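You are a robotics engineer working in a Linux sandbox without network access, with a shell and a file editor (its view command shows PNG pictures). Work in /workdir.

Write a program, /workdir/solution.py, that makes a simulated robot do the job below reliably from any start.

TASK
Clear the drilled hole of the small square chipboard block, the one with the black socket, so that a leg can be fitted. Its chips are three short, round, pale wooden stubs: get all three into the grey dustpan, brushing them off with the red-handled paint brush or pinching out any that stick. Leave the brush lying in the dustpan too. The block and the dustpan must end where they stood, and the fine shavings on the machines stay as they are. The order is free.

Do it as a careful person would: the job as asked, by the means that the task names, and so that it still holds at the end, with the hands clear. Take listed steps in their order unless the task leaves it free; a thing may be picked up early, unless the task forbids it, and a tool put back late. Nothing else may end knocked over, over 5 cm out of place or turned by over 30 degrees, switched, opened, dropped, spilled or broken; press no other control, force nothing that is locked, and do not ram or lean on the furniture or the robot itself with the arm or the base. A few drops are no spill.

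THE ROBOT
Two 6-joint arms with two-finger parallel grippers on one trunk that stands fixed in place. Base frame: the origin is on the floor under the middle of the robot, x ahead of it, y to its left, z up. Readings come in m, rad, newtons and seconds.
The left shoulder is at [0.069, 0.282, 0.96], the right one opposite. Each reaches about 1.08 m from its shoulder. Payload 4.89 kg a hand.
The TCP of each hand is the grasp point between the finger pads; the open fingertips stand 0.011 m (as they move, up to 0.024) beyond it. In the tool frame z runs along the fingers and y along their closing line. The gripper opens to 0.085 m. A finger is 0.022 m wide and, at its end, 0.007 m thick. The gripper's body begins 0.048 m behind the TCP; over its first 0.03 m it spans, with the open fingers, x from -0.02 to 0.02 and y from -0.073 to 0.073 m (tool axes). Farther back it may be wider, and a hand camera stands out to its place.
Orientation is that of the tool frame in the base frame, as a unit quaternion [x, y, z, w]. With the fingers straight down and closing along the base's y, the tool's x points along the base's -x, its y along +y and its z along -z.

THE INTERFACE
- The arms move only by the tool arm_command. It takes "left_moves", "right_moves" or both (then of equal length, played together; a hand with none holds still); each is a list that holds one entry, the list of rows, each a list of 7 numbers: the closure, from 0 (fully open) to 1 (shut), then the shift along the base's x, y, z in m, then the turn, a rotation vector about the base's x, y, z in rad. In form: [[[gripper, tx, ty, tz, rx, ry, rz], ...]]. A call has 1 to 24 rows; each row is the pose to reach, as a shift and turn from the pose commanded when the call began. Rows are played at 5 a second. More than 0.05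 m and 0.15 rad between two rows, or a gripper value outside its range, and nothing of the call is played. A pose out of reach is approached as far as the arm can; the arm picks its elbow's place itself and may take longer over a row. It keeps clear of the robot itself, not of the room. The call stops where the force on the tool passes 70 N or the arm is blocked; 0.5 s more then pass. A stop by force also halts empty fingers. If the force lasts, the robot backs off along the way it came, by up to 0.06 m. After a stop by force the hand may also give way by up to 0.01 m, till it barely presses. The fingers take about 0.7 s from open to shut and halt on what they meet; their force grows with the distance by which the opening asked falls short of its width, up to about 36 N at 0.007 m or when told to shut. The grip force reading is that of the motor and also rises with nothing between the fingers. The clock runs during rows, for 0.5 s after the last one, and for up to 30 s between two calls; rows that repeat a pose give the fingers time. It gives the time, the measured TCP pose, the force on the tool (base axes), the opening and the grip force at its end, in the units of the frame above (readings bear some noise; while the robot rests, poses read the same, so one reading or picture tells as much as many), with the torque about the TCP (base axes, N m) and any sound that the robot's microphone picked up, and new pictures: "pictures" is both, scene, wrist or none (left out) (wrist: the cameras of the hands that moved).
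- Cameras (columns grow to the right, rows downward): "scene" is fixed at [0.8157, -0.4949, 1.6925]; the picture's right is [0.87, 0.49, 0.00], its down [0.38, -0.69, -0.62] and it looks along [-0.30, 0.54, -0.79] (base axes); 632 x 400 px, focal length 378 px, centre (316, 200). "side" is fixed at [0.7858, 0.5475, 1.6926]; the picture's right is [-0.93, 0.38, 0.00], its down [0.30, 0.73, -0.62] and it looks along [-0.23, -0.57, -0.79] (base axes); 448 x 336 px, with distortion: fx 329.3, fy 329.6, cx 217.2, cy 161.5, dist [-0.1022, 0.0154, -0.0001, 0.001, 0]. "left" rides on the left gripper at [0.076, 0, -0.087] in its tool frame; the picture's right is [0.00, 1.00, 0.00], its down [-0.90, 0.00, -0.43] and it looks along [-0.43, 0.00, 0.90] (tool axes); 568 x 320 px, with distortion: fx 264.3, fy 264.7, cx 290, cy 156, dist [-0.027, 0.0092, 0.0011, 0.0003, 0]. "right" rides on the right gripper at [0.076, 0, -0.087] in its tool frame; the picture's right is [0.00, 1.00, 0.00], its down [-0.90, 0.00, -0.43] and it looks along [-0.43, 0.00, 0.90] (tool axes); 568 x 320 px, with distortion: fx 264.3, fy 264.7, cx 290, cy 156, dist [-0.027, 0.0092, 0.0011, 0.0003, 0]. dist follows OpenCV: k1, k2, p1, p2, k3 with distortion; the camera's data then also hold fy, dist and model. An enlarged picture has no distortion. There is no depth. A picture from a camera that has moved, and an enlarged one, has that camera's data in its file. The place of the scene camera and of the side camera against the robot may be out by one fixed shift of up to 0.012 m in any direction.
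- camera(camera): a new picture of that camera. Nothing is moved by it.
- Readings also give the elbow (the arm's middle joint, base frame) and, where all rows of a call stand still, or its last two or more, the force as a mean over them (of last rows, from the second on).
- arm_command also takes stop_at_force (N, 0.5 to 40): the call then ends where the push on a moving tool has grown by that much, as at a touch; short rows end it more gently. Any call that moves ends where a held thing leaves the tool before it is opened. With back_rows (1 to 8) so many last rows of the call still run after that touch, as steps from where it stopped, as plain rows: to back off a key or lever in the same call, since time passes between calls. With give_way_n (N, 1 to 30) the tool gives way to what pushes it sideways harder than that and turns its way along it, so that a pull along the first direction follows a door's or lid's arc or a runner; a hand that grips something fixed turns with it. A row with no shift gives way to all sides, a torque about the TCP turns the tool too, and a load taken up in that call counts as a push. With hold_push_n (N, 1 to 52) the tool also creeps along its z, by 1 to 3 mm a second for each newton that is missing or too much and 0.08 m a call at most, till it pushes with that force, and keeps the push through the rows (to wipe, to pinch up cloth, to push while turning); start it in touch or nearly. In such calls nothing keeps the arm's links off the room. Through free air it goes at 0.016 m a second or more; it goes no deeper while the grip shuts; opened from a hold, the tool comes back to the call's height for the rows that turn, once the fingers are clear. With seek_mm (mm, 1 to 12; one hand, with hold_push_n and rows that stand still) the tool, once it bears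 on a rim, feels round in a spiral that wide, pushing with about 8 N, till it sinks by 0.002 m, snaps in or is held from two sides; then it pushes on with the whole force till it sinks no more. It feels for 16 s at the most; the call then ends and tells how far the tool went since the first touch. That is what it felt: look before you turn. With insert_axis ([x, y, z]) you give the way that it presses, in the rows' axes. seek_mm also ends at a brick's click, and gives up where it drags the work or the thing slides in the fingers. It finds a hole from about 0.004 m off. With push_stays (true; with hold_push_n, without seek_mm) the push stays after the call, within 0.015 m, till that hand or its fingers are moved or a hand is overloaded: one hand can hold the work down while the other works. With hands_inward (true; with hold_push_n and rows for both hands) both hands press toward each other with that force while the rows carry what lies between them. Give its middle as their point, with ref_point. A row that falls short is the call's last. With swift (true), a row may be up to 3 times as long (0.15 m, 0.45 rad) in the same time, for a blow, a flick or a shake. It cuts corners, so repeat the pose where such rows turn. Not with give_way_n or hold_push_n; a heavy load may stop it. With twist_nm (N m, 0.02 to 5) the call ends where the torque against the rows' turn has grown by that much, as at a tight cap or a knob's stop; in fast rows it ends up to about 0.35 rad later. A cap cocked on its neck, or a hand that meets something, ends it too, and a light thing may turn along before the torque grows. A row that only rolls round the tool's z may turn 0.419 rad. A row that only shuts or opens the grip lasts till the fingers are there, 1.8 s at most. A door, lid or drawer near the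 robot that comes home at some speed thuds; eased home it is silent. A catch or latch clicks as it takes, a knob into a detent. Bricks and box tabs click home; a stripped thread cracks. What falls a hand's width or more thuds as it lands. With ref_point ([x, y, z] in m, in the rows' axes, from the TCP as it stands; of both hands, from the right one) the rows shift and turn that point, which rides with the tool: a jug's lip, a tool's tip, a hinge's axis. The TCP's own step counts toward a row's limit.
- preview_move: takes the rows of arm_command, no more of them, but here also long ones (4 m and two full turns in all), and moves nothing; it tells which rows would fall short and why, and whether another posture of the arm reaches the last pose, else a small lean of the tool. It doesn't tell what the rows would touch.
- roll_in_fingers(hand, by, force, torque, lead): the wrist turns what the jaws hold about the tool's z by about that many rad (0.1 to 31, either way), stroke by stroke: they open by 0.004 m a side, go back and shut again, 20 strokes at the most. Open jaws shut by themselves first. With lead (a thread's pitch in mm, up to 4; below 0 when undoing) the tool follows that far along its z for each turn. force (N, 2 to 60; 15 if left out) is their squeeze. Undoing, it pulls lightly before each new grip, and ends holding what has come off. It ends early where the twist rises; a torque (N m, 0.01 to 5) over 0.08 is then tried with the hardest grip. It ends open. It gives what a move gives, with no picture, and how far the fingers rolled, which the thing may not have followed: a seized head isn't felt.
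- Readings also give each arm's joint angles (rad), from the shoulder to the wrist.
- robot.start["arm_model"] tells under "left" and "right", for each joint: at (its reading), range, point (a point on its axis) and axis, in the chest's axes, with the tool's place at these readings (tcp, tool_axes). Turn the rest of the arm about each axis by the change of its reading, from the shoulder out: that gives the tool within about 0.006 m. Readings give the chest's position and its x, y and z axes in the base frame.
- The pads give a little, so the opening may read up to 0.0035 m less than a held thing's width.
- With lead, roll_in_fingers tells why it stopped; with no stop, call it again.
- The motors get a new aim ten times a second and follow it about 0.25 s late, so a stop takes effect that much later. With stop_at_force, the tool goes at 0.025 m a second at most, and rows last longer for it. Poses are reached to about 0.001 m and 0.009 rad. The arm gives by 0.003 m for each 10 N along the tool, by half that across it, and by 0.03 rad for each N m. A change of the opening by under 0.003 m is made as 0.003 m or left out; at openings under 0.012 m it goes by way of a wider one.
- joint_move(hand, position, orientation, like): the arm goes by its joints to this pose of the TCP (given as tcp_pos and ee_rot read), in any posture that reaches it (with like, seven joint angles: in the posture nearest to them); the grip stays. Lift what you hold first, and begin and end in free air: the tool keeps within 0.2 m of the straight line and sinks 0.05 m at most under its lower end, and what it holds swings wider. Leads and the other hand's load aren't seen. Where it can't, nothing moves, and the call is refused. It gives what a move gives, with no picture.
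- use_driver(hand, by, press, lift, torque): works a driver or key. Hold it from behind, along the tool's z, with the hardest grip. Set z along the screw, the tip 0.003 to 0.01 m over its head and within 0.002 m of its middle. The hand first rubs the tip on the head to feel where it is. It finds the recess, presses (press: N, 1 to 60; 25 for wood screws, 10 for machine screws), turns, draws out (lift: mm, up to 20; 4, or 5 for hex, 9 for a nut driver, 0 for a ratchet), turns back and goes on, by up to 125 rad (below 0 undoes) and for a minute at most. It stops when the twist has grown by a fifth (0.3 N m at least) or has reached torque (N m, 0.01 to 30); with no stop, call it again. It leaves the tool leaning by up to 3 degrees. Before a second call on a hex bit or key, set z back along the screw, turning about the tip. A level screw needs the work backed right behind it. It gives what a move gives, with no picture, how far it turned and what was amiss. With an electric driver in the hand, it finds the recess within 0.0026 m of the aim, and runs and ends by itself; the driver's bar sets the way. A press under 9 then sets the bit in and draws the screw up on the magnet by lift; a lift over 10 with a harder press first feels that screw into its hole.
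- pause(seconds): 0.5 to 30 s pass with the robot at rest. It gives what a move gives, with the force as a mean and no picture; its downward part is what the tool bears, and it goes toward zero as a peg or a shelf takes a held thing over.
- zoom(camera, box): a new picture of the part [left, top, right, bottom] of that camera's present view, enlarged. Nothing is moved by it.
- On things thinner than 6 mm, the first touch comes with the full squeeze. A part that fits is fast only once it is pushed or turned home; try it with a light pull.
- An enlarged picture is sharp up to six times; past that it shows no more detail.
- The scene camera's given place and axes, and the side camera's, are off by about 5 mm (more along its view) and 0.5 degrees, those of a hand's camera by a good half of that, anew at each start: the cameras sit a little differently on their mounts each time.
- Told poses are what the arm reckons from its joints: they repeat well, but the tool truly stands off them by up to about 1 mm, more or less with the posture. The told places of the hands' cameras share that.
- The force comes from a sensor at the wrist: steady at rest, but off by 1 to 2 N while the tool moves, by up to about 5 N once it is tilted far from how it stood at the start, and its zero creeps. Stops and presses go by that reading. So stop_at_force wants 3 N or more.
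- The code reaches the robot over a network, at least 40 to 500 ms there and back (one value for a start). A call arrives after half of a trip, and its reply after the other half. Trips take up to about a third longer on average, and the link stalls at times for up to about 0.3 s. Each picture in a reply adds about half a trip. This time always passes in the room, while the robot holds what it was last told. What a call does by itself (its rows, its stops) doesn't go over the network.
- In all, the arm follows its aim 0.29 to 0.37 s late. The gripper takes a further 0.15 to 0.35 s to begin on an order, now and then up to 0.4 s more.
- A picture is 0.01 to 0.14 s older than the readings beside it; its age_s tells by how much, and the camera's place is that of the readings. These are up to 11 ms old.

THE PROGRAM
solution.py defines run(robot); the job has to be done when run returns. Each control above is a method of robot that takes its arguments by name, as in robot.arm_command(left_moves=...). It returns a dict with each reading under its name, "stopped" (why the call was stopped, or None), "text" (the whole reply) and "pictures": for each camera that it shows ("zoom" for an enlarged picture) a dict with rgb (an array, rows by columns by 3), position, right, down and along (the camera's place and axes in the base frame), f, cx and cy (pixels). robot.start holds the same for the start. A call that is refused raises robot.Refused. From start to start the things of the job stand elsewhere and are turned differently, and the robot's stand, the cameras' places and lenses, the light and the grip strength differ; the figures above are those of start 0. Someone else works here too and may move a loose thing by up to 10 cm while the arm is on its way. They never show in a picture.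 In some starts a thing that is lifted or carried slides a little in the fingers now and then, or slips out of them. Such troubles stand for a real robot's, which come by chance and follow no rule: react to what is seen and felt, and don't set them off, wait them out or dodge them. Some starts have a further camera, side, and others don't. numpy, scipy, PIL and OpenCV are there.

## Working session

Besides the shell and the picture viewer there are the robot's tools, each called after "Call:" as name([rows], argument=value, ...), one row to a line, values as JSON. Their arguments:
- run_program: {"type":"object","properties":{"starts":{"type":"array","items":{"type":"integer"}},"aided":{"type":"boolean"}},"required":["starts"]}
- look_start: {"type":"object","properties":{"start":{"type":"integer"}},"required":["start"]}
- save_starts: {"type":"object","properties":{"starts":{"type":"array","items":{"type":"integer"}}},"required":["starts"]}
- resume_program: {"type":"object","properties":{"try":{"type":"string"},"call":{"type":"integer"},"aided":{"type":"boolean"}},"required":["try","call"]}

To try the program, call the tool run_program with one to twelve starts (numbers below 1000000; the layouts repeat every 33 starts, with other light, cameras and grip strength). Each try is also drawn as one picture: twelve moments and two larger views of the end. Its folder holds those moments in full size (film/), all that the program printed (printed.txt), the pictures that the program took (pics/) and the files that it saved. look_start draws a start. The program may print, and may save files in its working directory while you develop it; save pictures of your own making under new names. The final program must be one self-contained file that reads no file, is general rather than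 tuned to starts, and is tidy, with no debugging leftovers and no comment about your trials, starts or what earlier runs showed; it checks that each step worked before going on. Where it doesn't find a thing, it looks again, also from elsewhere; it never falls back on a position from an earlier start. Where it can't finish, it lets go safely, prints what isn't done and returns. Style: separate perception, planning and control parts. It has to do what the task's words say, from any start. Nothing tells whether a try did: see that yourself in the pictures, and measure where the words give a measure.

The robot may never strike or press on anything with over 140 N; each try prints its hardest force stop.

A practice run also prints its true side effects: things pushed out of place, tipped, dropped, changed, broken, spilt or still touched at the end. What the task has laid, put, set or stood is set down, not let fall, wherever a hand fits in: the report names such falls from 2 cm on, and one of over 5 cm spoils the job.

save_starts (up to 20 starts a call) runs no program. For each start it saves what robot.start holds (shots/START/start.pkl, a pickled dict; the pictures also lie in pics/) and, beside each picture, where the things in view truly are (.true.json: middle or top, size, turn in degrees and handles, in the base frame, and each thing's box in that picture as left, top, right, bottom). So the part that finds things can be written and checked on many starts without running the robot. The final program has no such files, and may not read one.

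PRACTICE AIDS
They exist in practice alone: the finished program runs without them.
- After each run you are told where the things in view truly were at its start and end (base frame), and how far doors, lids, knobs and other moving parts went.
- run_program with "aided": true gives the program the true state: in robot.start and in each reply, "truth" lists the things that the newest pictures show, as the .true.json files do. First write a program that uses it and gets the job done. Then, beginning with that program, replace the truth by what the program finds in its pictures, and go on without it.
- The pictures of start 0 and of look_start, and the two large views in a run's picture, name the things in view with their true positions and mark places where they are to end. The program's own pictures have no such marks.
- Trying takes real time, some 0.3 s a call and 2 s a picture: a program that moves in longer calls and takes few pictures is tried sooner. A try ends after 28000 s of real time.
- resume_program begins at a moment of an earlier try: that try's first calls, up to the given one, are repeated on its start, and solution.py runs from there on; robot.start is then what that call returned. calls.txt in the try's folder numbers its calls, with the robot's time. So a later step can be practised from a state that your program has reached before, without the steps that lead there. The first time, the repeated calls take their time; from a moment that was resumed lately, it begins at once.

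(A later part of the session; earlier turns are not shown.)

```bash
cd /workdir; cat src/b_see.py
```

```text
# --------------------------------------------------------------------------------------------
# Perception
# --------------------------------------------------------------------------------------------

Match = namedtuple('Match', 'score pose')


def best_match(matches):
    return max(matches, key=lambda match: match.score)


def ramp(value, low, high):
    return np.clip((value - low) / (high - low), 0, 1)


def colour_maps(rgb):
    """How much each pixel is (+1) or is not (-1) of each colour, judged against the bench's wood."""
    log = np.log(cv2.GaussianBlur(rgb.astype(np.float32), (0, 0), 0.7) + 4)
    red, yellow, light = log[..., 0] - log[..., 1], log[..., 1] - log[..., 2], log[..., 1]
    wood = (0.08 < red) & (red < 0.35) & (0.2 < yellow) & (yellow < 0.55) & (light > 4)
    level = [np.median(c[wood]) for c in (red, yellow, light)] if wood.sum() > 3000 else (0.19, 0.36, 4.7)
    red, yellow, light = red - level[0], yellow - level[1], np.exp(light - level[2])
    maps = {
        'wood': ramp(yellow, -0.22, -0.1) * ramp(red, 0.3, 0.2),
        'grey': ramp(yellow, -0.08, -0.24) * ramp(abs(red + 0.17), 0.24, 0.14),
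        'black': ramp(light, 0.62, 0.22) * ramp(yellow, 0.2, -0.05) * ramp(abs(red + 0.15), 0.45, 0.3),
        'brown': ramp(yellow, 0.08, 0.26) * ramp(red, 0.4, 0.3),
        'red': ramp(red, 0.2, 0.6) * ramp(yellow - red, 0.3, -0.1),
        'blue': ramp(red, -0.25, -0.5) * ramp(yellow, -0.3, -0.5),
        'green': ramp(red, -0.3, -0.5) * ramp(yellow, -0.35, -0.2),
        'orange': ramp(yellow, 0.4, 0.9) * ramp(red, 0.25, 0.4) * ramp(yellow - red, -0.1, 0.3),
        'peach': ramp(red - 0.33 * yellow, 0.02, 0.045) * ramp(red, 0.4, 0.25) * ramp(light, 0.25, 0.6),
    }
    return {name: (2 * value - 1).astype(np.float32) for name, value in maps.items()}


class View:
    """A hand camera's picture with its geometry; `free` marks the pixels that the hand leaves clear."""

    def __init__(self, picture, tool, opening, mount):
        self.rgb = picture['rgb']
        axes = np.array([picture['right'], picture['down'], picture['along']])
        self.told = Pose(np.array(picture['position'], float), Rotation.from_matrix(axes.T))
        self.focal = np.array([picture['f'], picture.get('fy', picture['f'])])
        self.centre = np.array([picture['cx'], picture['cy']]) - 0.5
        self.lens = np.array(picture.get('dist', np.zeros(5)), float)
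        self.set_mount(mount)
        self.maps = colour_maps(self.rgb)
        self.free = np.ones(self.rgb.shape[:2], np.float32)
        inner, tip = opening / 2, fingertip_reach(opening)
        for side in (-1, 1):
            finger = lattice((-0.014, 0.014), (inner - 0.003, inner + 0.017), (tip + 0.003, tip - 0.04))
            knuckle = np.vstack([lattice((-0.02, 0.02), (inner - 0.012, inner + 0.028), (tip - 0.033, -0.06)),
                                 lattice((-0.02, 0.02), [0.078], [-0.06])])
            for part in (finger, knuckle):
                self.hide(tool.at(part * (1, side, 1)))

    def set_mount(self, mount):
        """Correct the told place of the camera by a shift and a turn in its own axes."""
        self.pos = self.told.at(mount[:3])
        self.axes = (self.told.rot * Rotation.from_rotvec(mount[3:])).as_matrix()

    def hide(self, points):
        cv2.fillConvexPoly(self.free, cv2.convexHull(self.project(points).astype(np.int32)), 0)

    def without(self, points):
        """A copy of this view with the outline of these points hidden."""
        other = copy.copy(self)
        other.free = self.free.copy()
        other.hide(points)
        return other

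    def project(self, points):
        seen = (points - self.pos) @ self.axes
        x, y = np.moveaxis(seen[..., :2] / np.maximum(seen[..., 2:], 1e-3), -1, 0)
        k1, k2, p1, p2, k3 = self.lens
        r2 = np.minimum(x * x + y * y, 3)
        gain = 1 + r2 * (k1 + r2 * (k2 + r2 * k3))
        bent = np.stack([x * gain + 2 * p1 * x * y + p2 * (r2 + 2 * x * x),
                         y * gain + 2 * p2 * x * y + p1 * (r2 + 2 * y * y)], -1)
        return np.clip(bent * self.focal + self.centre, -1e4, 1e4).astype(np.float32)

    def on_level(self, pixels, z):
        """Where the rays through these pixels meet the level z."""
        flat = (np.asarray(pixels, float) - self.centre) / self.focal
        flat = cv2.undistortPoints(flat.reshape(-1, 1, 2), np.eye(3), self.lens)[:, 0]
        rays = np.c_[flat, np.ones(len(flat))] @ self.axes.T
        return self.pos + rays * ((z - self.pos[2]) / rays[:, 2])[:, None]

    def read(self, colour, points):
        """The colour at these points, and 1 where they can be seen, else 0."""
        pixels = self.project(points if points.ndim == 3 else points[None])
        value, seen = (cv2.remap(image, pixels, None, cv2.INTER_LINEAR).reshape(points.shape[:-1])
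                       for image in (self.maps[colour], self.free))
        return value * seen, seen


def blend(readings):
    """The mean of the views' readings at each point over those that show it; 0 where none does."""
    values, seen = np.sum(list(readings), axis=0)
    return values / np.maximum(seen, 1)


def level_grid(centre, reach, step, z):
    """A square of points on the level z, as rows (x) by columns (y)."""
    offsets = np.arange(-round(reach / step), round(reach / step) + 1) * step
    return lattice(centre[0] + offsets, centre[1] + offsets, [z]).reshape(len(offsets), -1, 3)


class Shape:
    """What a thing looks like: level patches that are (weight > 0) or are not (< 0) of a colour."""

    def __init__(self, step, least_score, patches):
        self.step, self.least_score = step, least_score
        self.size = max(np.hypot(*points[:, :2].T).max() for _, _, points in patches)
        total = sum(abs(weight) for _, weight, _ in patches)
        layers = {}
        for colour, weight, points in patches:
            weights = np.full(len(points), weight / total / len(points))
            layers.setdefault((colour, points[0, 2]), []).append(np.c_[points, weights])
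        self.layers = {key: np.vstack(parts) for key, parts in layers.items()}

    def placed(self, points, pose, view):
        return pose.at(points)

    def score(self, views, pose):
        """How well the views show the thing at this pose, from -1 to 1."""
        return sum(layer[:, 3] @ blend(view.read(colour, self.placed(layer[:, :3], pose, view)) for view in views)
                   for (colour, _), layer in self.layers.items())

    def shown(self, view, pose):
        """Whether as much of the thing as this view can show is at this pose."""
        visible = sum(np.abs(layer[:, 3]) @ view.read(colour, self.placed(layer[:, :3], pose, view))[1]
                      for (colour, _), layer in self.layers.items())
        return self.score([view], pose) >= self.least_score * visible

    def search(self, views, centre, reach, yaws, allowed=None):
        """The best pose on a coarse grid about the centre, on the centre's level."""
        rim = int(self.size / self.step) + 2
        grid = level_grid(centre, reach + rim * self.step, self.step, centre[2])
        images = {(colour, z): blend(view.read(colour, grid + z * UP) for view in views) for colour, z in self.layers}
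        places = grid[rim:-rim, rim:-rim].reshape(-1, 3)
        barred = 0 if allowed is None else 2 * ~allowed(places)
        best = (-np.inf, None)
        for yaw in yaws:
            scores = -barred
            for key, layer in self.layers.items():
                template = np.zeros((2 * rim + 1, 2 * rim + 1), np.float32)
                cells = np.rint(Rotation.from_euler('z', yaw).apply(layer[:, :3])[:, :2] / self.step).astype(int)
                np.add.at(template, tuple(cells.T + rim), layer[:, 3])
                scores = scores + cv2.matchTemplate(images[key], template, cv2.TM_CCORR).ravel()
            if scores.max() > best[0]:
                best = (scores.max(), Pose.level(places[scores.argmax()], yaw))
        return best[1]

    def refine(self, views, pose, freedom=3):
        """Climb to the best (score, pose) over x, y, yaw and, with more freedom, z and pitch."""
        start = np.array([*pose.pos[:2], pose.yaw, pose.pos[2], pose.pitch])
        scale = self.step * np.array([1, 1, 1 / self.size, 1, 1 / self.size])

        def moved(steps):
            x, y, yaw, z, pitch = start + scale * np.pad(steps, (0, 5 - freedom))
            return Pose.level((x, y, z), yaw, pitch)

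        steps = np.zeros(freedom)
        for _ in range(2):
            simplex = steps + np.vstack([np.zeros(freedom), np.eye(freedom)])
            result = minimize(lambda s: -self.score(views, moved(s)), steps, method='Nelder-Mead',
                              options={'initial_simplex': simplex, 'xatol': 0.05, 'fatol': 1e-3})
            steps = result.x
        return Match(-result.fun, moved(steps))

    def match(self, views, centre, reach, yaws, allowed=None):
        return self.refine(views, self.search(views, centre, reach, yaws, allowed))

    def find(self, views, centre, reach, yaws):
        """The thing's pose on the centre's level, or None."""
        score, pose = self.match(views, centre, reach, yaws)
        return pose if score > self.least_score else None


class Rod(Shape):
    """A round thing, which shows the same outline to every view."""

    def placed(self, points, pose, view):
        across = np.cross(pose.axis, pose.pos - view.pos)
        return pose.pos + points[:, :2] @ np.array([pose.axis, across / np.linalg.norm(across)])


def patch(x, y, z, step=0.002, mirrored=False):
    points = lattice(spread(*x, step), spread(*y, step), [z])
    return np.vstack([points, points * (1, -1, 1)]) if mirrored else points


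def ring(inner, outer, z):
    points = patch((-outer, outer), (-outer, outer), z, 0.0015)
    radius = np.hypot(points[:, 0], points[:, 1])
    return points[(inner <= radius) & (radius <= outer)]


def border(half, inner, outer, z):
    """The band between two offsets of a rectangle's outline."""
    points = patch((-half[0] - outer, half[0] + outer), (-half[1] - outer, half[1] + outer), z)
    return points[(np.abs(points[:, :2]) - half).max(axis=1) >= inner]


def brush_band(x, inner, outer):
    """The band between two offsets of the brush's outline, in its middle plane."""
    points = patch(x, (-0.04, 0.04), BRUSH_THICK / 2)
    offset = np.abs(points[:, 1]) - brush_half_width(points[:, 0])
    offset = np.maximum(offset, np.abs(points[:, 0]) - BRUSH_HALF)
    return points[(inner <= offset) & (offset <= outer)]


BLOCK = Shape(0.003, 0.45, [
    ('black', 1, ring(0, SOCKET_RADIUS, SOCKET_TOP)),
    ('brown', -1, ring(0, SOCKET_RADIUS, SOCKET_TOP)),
    ('brown', 2, ring(SOCKET_RADIUS, 0.04, SOCKET_TOP)),
    ('brown', 3, border(BLOCK_HALF, -0.01, 0, BLOCK_TOP)),
    ('brown', 1, border(BLOCK_HALF, -0.01, 0, 0)),
    ('brown', -3, border(BLOCK_HALF, 0, 0.01, BLOCK_TOP)),
    ('wood', 2, border(BLOCK_HALF, 0, 0.01, BLOCK_TOP)),
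])
PAN = Shape(0.004, 0.55, [
    ('black', 3, patch((PAN_LIP, PAN_STRIP), (-0.118, 0.118), 0.003, 0.004)),
    ('black', -1, patch((PAN_LIP - 0.016, PAN_LIP), (-0.118, 0.118), 0.003, 0.004)),
    ('black', -1, patch((PAN_STRIP, PAN_STRIP + 0.016), (-0.09, 0.09), 0.003, 0.004)),
    ('grey', 1, patch((PAN_STRIP, 0), (-0.11, 0.11), 0.003, 0.008)),
    ('grey', 1, patch((0.06, PAN_END), (-PAN_HANDLE_HALF, PAN_HANDLE_HALF), PAN_HANDLE_Z, 0.003)),
    ('grey', -1, patch((0.08, PAN_END), (PAN_HANDLE_HALF, 0.022), PAN_HANDLE_Z, 0.003, mirrored=True)),
])
BRUSH = Shape(0.003, 0.55, [
    ('red', 4, brush_band((-BRUSH_HALF, BRUSH_FERRULE), -1, 0)),
    ('red', -2, brush_band((-BRUSH_HALF - 0.008, BRUSH_FERRULE), 0, 0.008)),
    ('red', -1, brush_band((BRUSH_FERRULE, BRUSH_FERRULE + 0.02), -1, 0)),
    ('black', 1, brush_band((BRUSH_BRISTLES, BRUSH_HALF), -1, 0)),
    ('black', -0.5, brush_band((BRUSH_BRISTLES, BRUSH_HALF + 0.008), 0, 0.008)),
])
STUB = Rod(0.002, 0.4, [
    ('peach', 4, patch((-STUB_HALF, STUB_HALF), (-STUB_RADIUS, STUB_RADIUS), 0)),
    ('peach', -3, patch((-STUB_HALF, STUB_HALF), (STUB_RADIUS, 0.011), 0, mirrored=True)),
    ('peach', -0.5, patch((STUB_HALF, 0.026), (-STUB_RADIUS, STUB_RADIUS), 0)),
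    ('peach', -0.5, patch((-0.026, -STUB_HALF), (-STUB_RADIUS, STUB_RADIUS), 0)),
])
# A machine's frame lies under its base's front edge: at the middle, for the borer at the corner.
PRESS = Shape(0.005, 0.45, [
    ('blue', 2, patch((0, 0.16), (-0.1, 0.1), 0.03, 0.005)),
    ('blue', 1, patch((0, 0.16), (-0.1, 0.1), 0, 0.005)),
    ('blue', -1, patch((-0.03, 0), (-0.1, 0.1), 0, 0.005)),
    ('blue', -0.5, patch((0, 0.16), (0.11, 0.13), 0.015, 0.005, mirrored=True)),
])
SANDER = Shape(0.005, 0.55, [
    ('orange', 2, patch((0, 0.04), (-0.15, 0.15), 0.02, 0.005)),
    ('orange', 1, patch((0, 0.04), (-0.15, 0.15), 0, 0.005)),
    ('wood', 2, patch((-0.03, 0), (-0.15, 0.15), 0, 0.005)),
    ('wood', 1, patch((0, 0.04), (0.155, 0.175), 0.01, 0.005, mirrored=True)),
])
BORER = Shape(0.004, 0.45, [
    ('green', 2, patch((0, 0.2), (0, 0.02), 0.02, 0.004)),
    ('wood', 2, patch((0, 0.2), (-0.02, 0), 0.01, 0.004)),
    ('green', 1, patch((0, 0.016), (0, 0.1), 0.02, 0.004)),
    ('wood', 1, patch((-0.02, 0), (0, 0.1), 0.01, 0.004)),
])
BENCH_EDGE = Shape(0.004, 0.6, [
    ('wood', 1, patch((0, 0.03), (-0.06, 0.06), 0, 0.004)),
    ('wood', -1, patch((-0.03, 0), (-0.06, 0.06), 0, 0.004)),
])


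ANY_YAW = np.radians(np.arange(0, 360, 6))
HALF_TURN = np.radians(np.arange(0, 180, 10))
NEARLY_SQUARE = np.radians(np.arange(-9, 10, 3))


def find_block_at_any_level(view):
    """The block's rough pose from one view, its distance judged by its size."""
    found = best_match(BLOCK.match([view], view.on_level([view.centre], z)[0], 0.35, HALF_TURN)
                       for z in view.pos[2] - np.arange(0.2, 0.6, 0.025))
    return found.pose if found.score > BLOCK.least_score else None


def find_brush(views, bench, centre, reach):
    """The brush's pose: flat on what lies under it, unless two views agree better on another."""
    found = BRUSH.match(views, np.r_[centre[:2], bench.level], reach, ANY_YAW)
    height = np.nan_to_num(bench.support(found.pose.pos[None])[0])
    found = BRUSH.refine(views, found.pose.shifted(height * UP))
    if len(views) > 1:
        propped = best_match(BRUSH.refine(views, Pose.level(found.pose.pos + z * UP, found.pose.yaw), 5)
                             for z in (0, 0.02))
        found = propped if propped.score > found.score + 0.03 else found
    return found.pose if found.score > BRUSH.least_score else None


def find_stubs(views, bench, centre, reach):
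    """The stubs' poses, the clearest first; each one found is blotted out of the views."""
    stubs = []
    for _ in range(STUB_COUNT):
        found = best_match(STUB.match(views, np.r_[centre[:2], bench.level + height + STUB_RADIUS], reach, HALF_TURN,
                                      lambda places, height=height: bench.support(places) == height)
                           for height in (0, PAN_FLOOR, BLOCK_TOP, SOCKET_TOP))
        if sum(view.read('peach', found.pose.pos[None])[1][0] for view in views) > 1.5:
            propped = best_match(STUB.refine(views, Pose.level(found.pose.pos, found.pose.yaw, pitch), 5)
                                 for pitch in (0, -0.5, 0.5, -1.1, 1.1))
            found = propped if propped.score > found.score + 0.08 else found
        if found.score < STUB.least_score:
            break
        stubs.append(found.pose)
        outline = found.pose.at(lattice((-STUB_HALF, STUB_HALF), (-STUB_RADIUS, STUB_RADIUS), (-0.003, 0.003)))
        views = [view.without(outline) for view in views]
    return stubs


def find_machine(shape, boxes, views, centre):
    """The solids of a machine, as the clearest of the views shows it; none if no view does."""
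    score, pose = best_match(shape.match([view], centre, 0.4, NEARLY_SQUARE) for view in views)
    return [Solid(pose, *box) for box in boxes] if score > shape.least_score else []


def matching_spots(views, centre, reach, z, allowed):
    """Spots of wood grain on the level z that two views share, as (view, view, z, pixel, pixel)."""
    step, size, slack = 0.001, 12, 12
    wide = size + slack
    grid = level_grid(centre, reach + wide * step, step, z)
    flats = []
    for view in views:
        pixels = view.project(grid)
        light = np.log(cv2.remap(view.rgb.mean(axis=2).astype(np.float32), pixels, None, cv2.INTER_LINEAR) + 5)
        texture = cv2.GaussianBlur(light, (0, 0), 1) - cv2.GaussianBlur(light, (0, 0), 4)
        wood = (view.read('wood', grid)[0] > 0).astype(np.float32)
        flats.append((texture, cv2.blur(wood, (2 * size + 1,) * 2) > 0.97, pixels))
    spots, cells = [], range(wide, len(grid) - wide, size)
    for (a, b), i, j in itertools.product(itertools.combinations(range(len(views)), 2), cells, cells):
        if not (flats[a][1][i, j] and flats[b][1][i, j] and allowed(grid[i, j])):
            continue
        fit = cv2.matchTemplate(flats[b][0][i - wide:i + wide + 1, j - wide:j + wide + 1],
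                                flats[a][0][i - size:i + size + 1, j - size:j + size + 1], cv2.TM_CCOEFF_NORMED)
        u, v = np.unravel_index(fit.argmax(), fit.shape)
        if fit[u, v] < 0.65 or min(u, v) == 0 or max(u, v) == 2 * slack:
            continue
        before, after = fit[[u - 1, u], [v, v - 1]], fit[[u + 1, u], [v, v + 1]]
        bend = 2 * fit[u, v] - before - after
        if bend.min() > 0.03:
            shift = (np.array([u, v]) - slack + (after - before) / (2 * bend)) * step
            spots.append((a, b, z, *flats[a][2][i, j], *views[b].project(grid[i, j] + np.r_[shift, 0])))
    return spots


def fit_mount(views, spots, known_level):
    """The camera's error on its mount, and that of the levels, under which the views agree on the spots."""
    if len(spots) < 12:
        return np.zeros(6), 0.
    spots = np.array(spots)

    def misfit(guess):
        gaps = np.zeros((len(spots), 2))
        for index, view in enumerate(views):
            view.set_mount(guess[:6])
            for column, pixels, sign in ((0, slice(3, 5), 1), (1, slice(5, 7), -1)):
                own = spots[:, column] == index
                if own.any():
                    gaps[own] += sign * view.on_level(spots[own, pixels], spots[own, 2] + guess[6])[:, :2]
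        return np.r_[gaps.ravel() / 0.0007, guess[:3] / 0.003, guess[3:6] / 0.006, guess[6] / 0.02]

    guess, count = np.zeros(7), 6 if known_level else 7
    for loss in ('soft_l1', 'cauchy'):
        guess[:count] = least_squares(lambda g: misfit(np.pad(g, (0, 7 - count))), guess[:count],
                                      loss=loss, x_scale=1e-3).x
    misfit(guess)
    return guess[:6], guess[6]



def calibrate(views, bench, centre, known_level=True):
    """Fit the camera's mount to the grain of the bench and of the block's top in these views."""
    def off_block(point):
        return np.abs(bench.block.local(point)[:2]).max()

    spots = matching_spots(views, centre, 0.22, bench.level, lambda point: off_block(point) > 0.085)
    spots += matching_spots(views, bench.block.pos, 0.05, bench.level + BLOCK_TOP, lambda point: off_block(point) < 0.05)
    return fit_mount(views, spots, known_level)
```

```bash
cd /workdir; cat src/c_plan.py
```

```text
# --------------------------------------------------------------------------------------------
# Planning
# --------------------------------------------------------------------------------------------

@dataclass(frozen=True, eq=False)
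class Grasp:
    """The tool's pose in a held thing's frame, the opening to come with, and the width to find.

    A hand that is short of room comes down aside of the thing, and its jaws draw the thing over.
    """
    tool: Pose
    opening: float
    width: float
    aside: float = 0.

    def on(self, thing):
        return thing * self.tool.shifted((0, self.aside, 0))


Transfer = namedtuple('Transfer', 'grasp place')
Stroke = namedtuple('Stroke', 'facing start end speed')

HOVER = 0.03
TRAVEL_GAP = 0.02
BLADE_GAP = 0.0035
PAN_GRASP = Grasp(tool_pose((0.072, 0, 0.045), np.pi), 0.055, 2 * PAN_HANDLE_HALF)

STUB_BODY = balls(lattice(np.linspace(-0.015, 0.015, 5), [0], [0]), STUB_RADIUS)
BRUSH_BODY = balls(np.array([(x, side * max(brush_half_width(x) - 0.008, 0), 0.008)
                             for x in np.linspace(-0.102, 0.102, 25) for side in (-1, 0, 1)]), 0.008)
PAN_OUTLINE = balls(np.vstack([lattice(np.linspace(PAN_LIP, PAN_BACK, 15), (-PAN_HALF, PAN_HALF), [0.01]),
                               lattice((PAN_LIP, PAN_BACK), np.linspace(-PAN_HALF, PAN_HALF, 17), [0.01]),
                               lattice(np.linspace(PAN_BACK, PAN_END, 9), (-0.011, 0.011), [0.04])]))


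def best_first(ranked):
    """The items of (merit, item) pairs by falling merit."""
    return [item for _, item in sorted(ranked, key=lambda pair: -pair[0])]


def carried(pose, body):
    return np.c_[pose.at(body[:, :3]), body[:, 3]]


def hand_body(opening):
    """The hand as balls in the tool frame."""
    inner, tip = opening / 2, fingertip_reach(opening)
    half = np.vstack([balls(lattice(np.linspace(-0.011, 0.011, 5), (inner, inner + 0.007), (tip, tip - 0.0065))),
                      balls(lattice((-0.011, 0, 0.011), (inner, inner + 0.013), tip - np.array([0.0065, 0.02, 0.035]))),
                      [(0, inner + 0.012, tip - 0.052, 0.019), (0, 0.04 + 0.11 * opening, -0.068, 0.024)]])
    return np.vstack([half, half * (1, -1, 1, 1), balls(lattice([0], [0], (-0.09, -0.12, -0.15, -0.18)), 0.044),
                      [(*HAND_CAMERA - (0, 0, 0.013), 0.036)]])


class Reach:
    """One arm's kinematics: which poses it can take, and by which way."""

    def __init__(self, start, side):
        model = start['arm_model'][side]
        chest = Pose(np.array(start['chest position']), Rotation.from_matrix(np.array(start['chest axes']).T))
        turning = np.any(model['axis'], axis=1)
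        self.rest, self.limits, points, axes = (np.array(model[key])[turning]
                                                for key in ('at', 'range', 'point', 'axis'))
        self.points, self.axes = chest.at(points), chest.rot.apply(axes / np.linalg.norm(axes, axis=1)[:, None])
        self.tool = chest * Pose(np.array(model['tcp']), Rotation.from_matrix(np.array(model['tool_axes']).T))
        self.shoulder = self.points[1]

    def forward(self, joints):
        """A point on each joint's axis, each axis, and the tool's pose."""
        turns = Rotation.from_rotvec(self.axes * (joints - self.rest)[:, None]).as_matrix()
        matrix, shift, points, axes = np.eye(3), np.zeros(3), [], []
        for point, axis, turn in zip(self.points, self.axes, turns):
            points.append(matrix @ point + shift)
            axes.append(matrix @ axis)
            shift, matrix = shift + matrix @ (point - turn @ point), matrix @ turn
        return np.array(points), np.array(axes), Pose(shift, Rotation.from_matrix(matrix)) * self.tool

    def solve(self, pose, joints):
        """The joint angles near these that reach the pose, with the elbow bent and the wrist not flat; or None."""
        for _ in range(30):
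            points, axes, tool = self.forward(joints)
            error = np.r_[pose.pos - tool.pos, 0.3 * (pose.rot * tool.rot.inv()).as_rotvec()]
            if np.linalg.norm(error) < 0.001:
                within = (self.limits[:, 0] + 0.06 < joints) & (joints < self.limits[:, 1] - 0.06)
                return joints if within.all() and joints[2] > 0.25 and np.sin(joints[4]) > 0.25 else None
            jacobian = np.c_[np.cross(axes, tool.pos - points), 0.3 * axes].T
            change = jacobian.T @ np.linalg.solve(jacobian @ jacobian.T + 1e-4 * np.eye(6), error)
            joints = joints + change * min(1, 0.4 / np.abs(change).max())
            joints[2], joints[5] = max(joints[2], 0.05), wrap(joints[5])
        return None

    def bearing(self, point):
        return np.arctan2(*(point - self.shoulder)[1::-1])

    def attitude(self, pose):
        """The tool's lean as a level vector, and its yaw as counted within the last joint's range."""
        axis = pose.rot.apply(UP)
        lean, toward = np.arccos(np.clip(-axis[2], -1, 1)), np.arctan2(axis[1], axis[0])
        yaw = (pose.rot.inv() * tool_pose(pose.pos, 0, lean, toward).rot).as_rotvec()[2]
        return np.r_[lean * heading(toward)[:2], self.bearing(pose.pos) + wrap(yaw - self.bearing(pose.pos))]

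    def line(self, corners, step=0.04):
        """Poses from the first corner, left out, through the others, a row apart."""
        poses = []
        for start, end in zip(corners, corners[1:]):
            first, last = (np.r_[corner.pos, self.attitude(corner)] for corner in (start, end))
            rows = max(np.linalg.norm(last[:3] - first[:3]) / step, np.linalg.norm(last[3:] - first[3:]) / 0.12)
            poses += [tool_pose(row[:3], row[5], np.hypot(*row[3:5]), np.arctan2(row[4], row[3]))
                      for row in np.linspace(first, last, int(np.ceil(rows - 1e-6)) + 1)[1:]]
        return poses

    def follows(self, poses, bench):
        """Whether the arm reaches these poses one after another with its links clear of the machines."""
        joints, links = self.rest, []
        for pose in poses:
            solved = self.solve(pose, joints)
            if solved is None or (links and np.abs(solved - joints).max() > 0.6):
                return False
            joints = solved
            elbow, wrist, cross = self.forward(joints)[0][2:5]
            links += [np.linspace(elbow, wrist, 7), np.linspace(cross, pose.at((0, 0, -0.242)), 3)]
        return not links or clearance(balls(np.vstack(links), 0.06), bench.machines + [bench.slab()]) > 0.005

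    def route(self, start, goal, body, bench, but=()):
        """A short way with room to spare between two poses for a hand of this bulk, or None."""
        solids = bench.solids(but) + [bench.slab()]

        def room(corners):
            swept = [carried(pose, body) for pose in [corners[0], *self.line(corners, 0.015)]]
            return min(clearance(np.vstack(swept), solids), TRAVEL_GAP)

        def way_up(end, top):
            axes, ranked = Rotation.from_euler('z', self.bearing(end.pos)), []
            for step, back in itertools.product(((0, 0), (0, 0.04), (0, -0.04), (-0.08, 0)), (0, 0.15)):
                aside = end.shifted(axes.apply([*step, 0]))
                way = [end, aside, aside.shifted(axes.apply([-back, 0, top - end.pos[2]]))]
                ranked.append((room(way) - 0.02 * (np.hypot(*step) + back), way))
            return next((way for way in best_first(ranked) if self.follows(self.line(way), bench)), [end])

        def ways():
            yield [start, goal]
            for lift in (0, 0.03, 0.06, 0.12, 0.2):
                out, back = (way_up(end, max(start.pos[2], goal.pos[2]) + lift) for end in (start, goal))
                yield out + back[::-1]
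            drawn_in = [end.shifted(-0.2 * heading(self.bearing(end.pos))) for end in (out[-1], back[-1])]
            yield out + drawn_in + back[::-1]

        if room([goal]) < 0.002 or not self.follows([goal], bench):
            return None
        ample = min(room([start]), room([goal])) - 0.002
        best, best_room = None, min(0.003, ample)
        for corners in ways():
            poses, gap = self.line(corners), room(corners)
            if gap > best_room and self.follows(poses, bench):
                best, best_room = poses, gap
                if gap > ample:
                    break
        return best


def viewpoints(target, distance, yaw, bearing):
    """Tool poses that show the target between the fingers and the picture's top, the plainest first."""
    ahead = HAND_CAMERA + distance * np.array([-0.34, 0, 0.94])
    for lean, turn in itertools.product((0, 0.25, 0.5), (0, -0.4, 0.4)):
        rot = tool_pose(target, yaw + turn, lean, bearing).rot
        yield Pose(target - rot.apply(ahead), rot)


def bare_spots(bench, views):
    """Tool poses with the shut fingers on bare wood near the block and clear of it."""
    spots = level_grid(bench.block.pos, 0.14, 0.02, bench.level).reshape(-1, 3)
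    around = spots[:, None] + lattice((-0.02, 0, 0.02), (-0.02, 0, 0.02), [0])
    spots = spots[blend(view.read('wood', around) for view in views).min(axis=1) > 0.3]
    poses = [tool_pose(spot + fingertip_reach(0) * UP, 0) for spot in spots]
    solids = bench.solids()
    return sorted(poses, key=lambda pose: np.linalg.norm(pose.pos - bench.block.pos)
                  - 5 * min(clearance(carried(pose, hand_body(0)), solids), 0.03))


def brush_grasp(x, lean, flipped, play, aside=0.):
    """The jaws across the lying brush at x, leaning toward its tip, the fingertips just off the floor."""
    width = 2 * brush_half_width(x + np.array([-0.008, 0.008])).max()
    tool = tool_pose((x + 0.005 * np.sin(lean), 0, 0.002 + 0.011 * abs(np.sin(lean))), np.pi * flipped, lean)
    return Grasp(tool.shifted(-tool.rot.apply(UP) * fingertip_reach(width)),
                 min(width + 2 * (play + abs(aside)), JAW_OPEN), width, aside)


SWEEPING_GRASPS = [brush_grasp(-0.035, np.radians(45), True, play) for play in (0.013, 0.006)]


def carrying_grasps(bench):
    """Grasps on the brush: upright and at its waist by choice, others where they have more room."""
    ranked = []
    for x, lean, flipped, (play, aside) in itertools.product(
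            (-0.035, -0.075, 0.037, 0.075), np.radians(range(-45, 46, 15)), (False, True),
            ((0.012, 0), (0.006, 0), (0.006, 0.011), (0.006, -0.011))):
        grasp = brush_grasp(x, lean, flipped, play, aside)
        room = finger_room(bench, bench.brush, grasp.on(bench.brush), grasp.opening)
        cost = 0.04 * abs(x + 0.035) + 0.003 * abs(lean) + 0.2 * abs(aside) - 0.4 * play
        ranked.append((min(room, 0.015) - cost, grasp))
    return best_first(ranked)


def stub_grasps(stub, bench, bearing):
    """Pinches across the stub and over its ends, the ones with most room for the fingers first."""
    fixed = replace(bench, stubs=[]).solids() + [bench.slab(), bench.pan_floor()]
    pinches = [(0, x, 0, opening, 2 * STUB_RADIUS) for x in (0, -0.008, 0.008, -0.016, 0.016)
               for opening in (0.026, 0.018)]
    if abs(stub.pitch) < 0.15:
        pinches += [(np.pi / 2, 0, y, 0.052, 2 * STUB_HALF) for y in (0, -0.005, 0.005)]
    ranked = []
    for (turn, x, y, opening, width), lean in itertools.product(pinches, (0, 0.25, 0.5)):
        yaw = bearing + wrap(2 * (stub.yaw + turn - bearing)) / 2
        toward = yaw + np.pi / 2 * round(wrap(bearing - yaw) / (np.pi / 2))
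        if lean and abs(wrap(toward - yaw)) > 0.1:
            continue
        point = stub.at((x, y, 0))
        for depth in (0.0035, 0.002) if abs(stub.pitch) < 0.15 else (0.012, 0.008, 0.005, 0.002):
            tool = tool_pose(point + (0.011 * np.sin(lean) - depth) * UP, yaw, lean, toward)
            tool = tool.shifted(-tool.rot.apply(UP) * fingertip_reach(width))
            if clearance(carried(tool, hand_body(width)), fixed) > 0.0005:
                room = finger_room(bench, stub, tool, opening)
                merit = min(room, 0.004) + 0.2 * min(opening - width, 0.016) - 0.1 * abs(x + y) - 0.004 * lean
                ranked.append((merit, Grasp(stub.inverse() * tool, opening, width)))
                break
    return best_first(ranked)


def places_in_pan(bench, thing, body, height, spots, yaws):
    """Poses for a thing on the pan's floor, those farthest from the walls and from other things first."""
    others = replace(bench, pan=None).solids([thing])
    walls = [Solid(bench.pan, *box) for box in PAN_BOXES]
    ranked = []
    for (x, y, _), yaw in itertools.product(spots, yaws):
        place = bench.pan * Pose.level((x, y, PAN_FLOOR + height), yaw)
        lying = carried(place, body)
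        if in_pan(bench.pan, lying[:, :3], 0, PAN_LIP).all() and clearance(lying, walls) > 0.006:
            merit = (min(clearance(lying, others), 0.025) + min(clearance(lying, walls), 0.015)
                     - 0.05 * np.hypot(x + 0.04, y))
            ranked.append((merit, place))
    return best_first(ranked)


def stub_places(bench, stub):
    return places_in_pan(bench, stub, STUB_BODY, STUB_RADIUS,
                         lattice(np.arange(-0.08, 0.001, 0.02), np.arange(-0.075, 0.076, 0.025), [0]),
                         np.radians([0, 90, 180, 270]))


def brush_places(bench):
    return places_in_pan(bench, bench.brush, BRUSH_BODY, 0,
                         lattice(np.arange(-0.08, -0.029, 0.01), np.arange(-0.07, 0.071, 0.014), [0]),
                         np.radians(np.arange(0, 360, 15)))


def handover_places(bench):
    """Poses for the brush aslant in the pan, with its handle at the lip, where the other hand can take it."""
    return [bench.pan * Pose.level((-0.07, -0.005, PAN_FLOOR), np.radians(yaw)) for yaw in (45, 55, 35)]


def finger_room(bench, thing, tool, opening):
    """The hand's least gap to other things as it comes down to this pose with its jaws at this opening."""
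    hand = [carried(tool.shifted(rise * UP), hand_body(opening)) for rise in (HOVER, 0.015, 0.003)]
    return clearance(np.vstack(hand), bench.solids([thing]))


def fits(reach, bench, thing, tool, opening):
    return finger_room(bench, thing, tool, opening) > 0.002 and reach.follows([tool.shifted(HOVER * UP), tool], bench)


def fitting_places(reach, bench, thing, grasp, places):
    """Those of the places where the hand can set the thing down and open."""
    return (place for place in places if fits(reach, bench, thing, place * grasp.tool, grasp.width + 0.014))


def plan_transfer(reach, start, bench, thing, body, grasps, places):
    """A grasp and a place for a thing: of the first few that can be done, the shortest carry; or None."""
    def transfers():
        for grasp in grasps:
            above = grasp.on(thing).shifted(HOVER * UP)
            if not fits(reach, bench, thing, grasp.on(thing), grasp.opening):
                continue
            bulk = np.vstack([hand_body(grasp.width), carried(grasp.tool.inverse(), body)])
            for place in itertools.islice(fitting_places(reach, bench, thing, grasp, places), 2):
                carry = reach.route(above, (place * grasp.tool).shifted(HOVER * UP), bulk, bench, [thing])
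                if carry is not None:
                    if reach.route(start, above, hand_body(grasp.opening), bench) is not None:
                        yield len(carry), Transfer(grasp, place)
                    break

    ranked = [(-rows - 8 * rank, transfer) for rank, (rows, transfer) in enumerate(itertools.islice(transfers(), 3))]
    return best_first(ranked)[0] if ranked else None


def docked_pan(bench):
    """The pan's pose with its lip at the side of the block that faces it, before the stubs if the machines allow."""
    sides = bench.block.yaw + np.pi / 2 * np.arange(4)
    side = np.argmax([heading(yaw) @ (bench.pan.pos - bench.block.pos) for yaw in sides])
    lip = Pose.level(bench.block.pos + (BLOCK_HALF[side % 2] + 0.005) * heading(sides[side]), sides[side])
    middle = np.mean([lip.local(thing.pos)[1] for thing in [bench.block, *bench.stubs]])
    poses = (lip * Pose.level((-PAN_LIP, y, 0), 0)
             for y in sorted(np.arange(-0.07, 0.071, 0.005), key=lambda y: abs(y - 3 * middle)))
    return next((pose for pose in poses if clearance(carried(pose, PAN_OUTLINE), bench.machines) > 0.018
                 and bench.edge.local(pose.pos)[0] > 0.07), None)


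def pan_slide(reach, bench, goal):
    """The tool's poses that slide the pan to a goal, swinging its handle round by the robot's side; or None."""
    start = bench.pan
    first, last = (bench.edge.yaw + (pose.yaw - bench.edge.yaw) % (2 * np.pi) for pose in (start, goal))
    loose = [stub for stub in bench.stubs if not in_pan(start, stub.pos[None], 0, PAN_LIP)[0]]
    solids = replace(bench, pan=None, stubs=loose, brush=None if bench.brush_in_pan() else bench.brush).solids()
    if abs(last - first) < 0.4:
        options = [[start, goal]]
    else:
        swing = [Pose.level(0.062 * heading(yaw), yaw) for yaw in np.linspace(first, last, 27)]
        pivots = (start.pos + goal.pos) / 2 + lattice(np.arange(-0.08, 0.081, 0.008), np.arange(-0.06, 0.061, 0.02), [0])
        outline = np.vstack([carried(pose, PAN_OUTLINE) for pose in swing])

        def room(pivot):
            return min(clearance(outline + np.r_[pivot, 0], solids), bench.edge.local(pivot)[0] - 0.04, 0.03)

        options = [[start, *(pose.shifted(pivot) for pose in swing), goal]
                   for pivot in sorted(pivots, key=room, reverse=True)[:10] if room(pivot) > 0.003]
    for corners in options:
        poses = reach.line([corner * PAN_GRASP.tool for corner in corners], 0.015)
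        outline = [carried(pose * PAN_GRASP.tool.inverse(), PAN_OUTLINE) for pose in poses]
        if not poses or (clearance(np.vstack(outline), solids) > -0.004 and reach.follows(poses, bench)):
            return poses
    return None


def blade_pose(tip, facing):
    """The brush's pose when it stands upright with its tip at a point."""
    upright = Pose.level(tip, facing, np.pi / 2)
    return Pose(upright.at((-BRUSH_HALF, 0, -BRUSH_THICK / 2)), upright.rot)


def blade_edge(tips, facing):
    """The blade's lower edge, as balls, with its middle at each of these points."""
    across = np.linspace(-0.0215, 0.0215, 9)[:, None] * heading(facing + np.pi / 2)
    return balls((np.reshape(tips, (-1, 1, 3)) + across + 0.004 * UP).reshape(-1, 3), 0.004)


def gauge_spots(bench, facing):
    """Free spots on the block's top where the upright brush can feel how far down its tip reaches."""
    spots = bench.block.at(lattice((-0.038, 0, 0.038), (-0.042, 0, 0.042), [BLOCK_TOP]))
    solids = bench.solids([bench.brush])
    return [spot for spot in spots if clearance(blade_edge(spot + 0.008 * UP, facing), solids) > 0.006]


def strokes_for(stub, bench):
    """Strokes that bring a stub into the pan or, from behind or before the socket, into a clear lane."""
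    fixed = replace(bench, stubs=[]).solids([bench.brush])
    everything = bench.solids([bench.brush])
    height = bench.support(stub.pos[None])[0]
    if not height > 0 or abs(stub.pitch) > 0.15:
        return
    inward, sideways = bench.pan.yaw, bench.pan.yaw + np.pi / 2 * np.sign(-bench.pan.local(bench.block.pos)[1])
    ways = [(inward, -0.06 - bench.pan.local(stub.pos)[0], 0.1 if height == PAN_FLOOR else 0.72)]
    if height == BLOCK_TOP:
        ways.append((sideways, (bench.block.pos - stub.pos) @ heading(sideways) + 0.027, 0.05))
    for way, length, speed in ways:
        tail = STUB_RADIUS + STUB_HALF * abs(np.cos(stub.yaw - way))
        for aside, run_up in itertools.product(sorted(np.arange(-0.02, 0.021, 0.002), key=abs), (0.05, 0.03, 0.012)):
            tip = np.r_[stub.pos[:2], bench.level + height + BLADE_GAP] + aside * heading(way + np.pi / 2)
            start, end = tip - (tail + min(run_up, speed / 3)) * heading(way), tip + length * heading(way)
            swath = blade_edge(np.linspace(start, end, 40), way)
            if (length > 0 and clearance(swath, fixed) > BLADE_GAP - 0.0002
                    and clearance(blade_edge(start, way), everything) > BLADE_GAP - 0.0002):
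                yield from (Stroke(facing, start, end, speed) for facing in (way + np.pi, way))
                break
```

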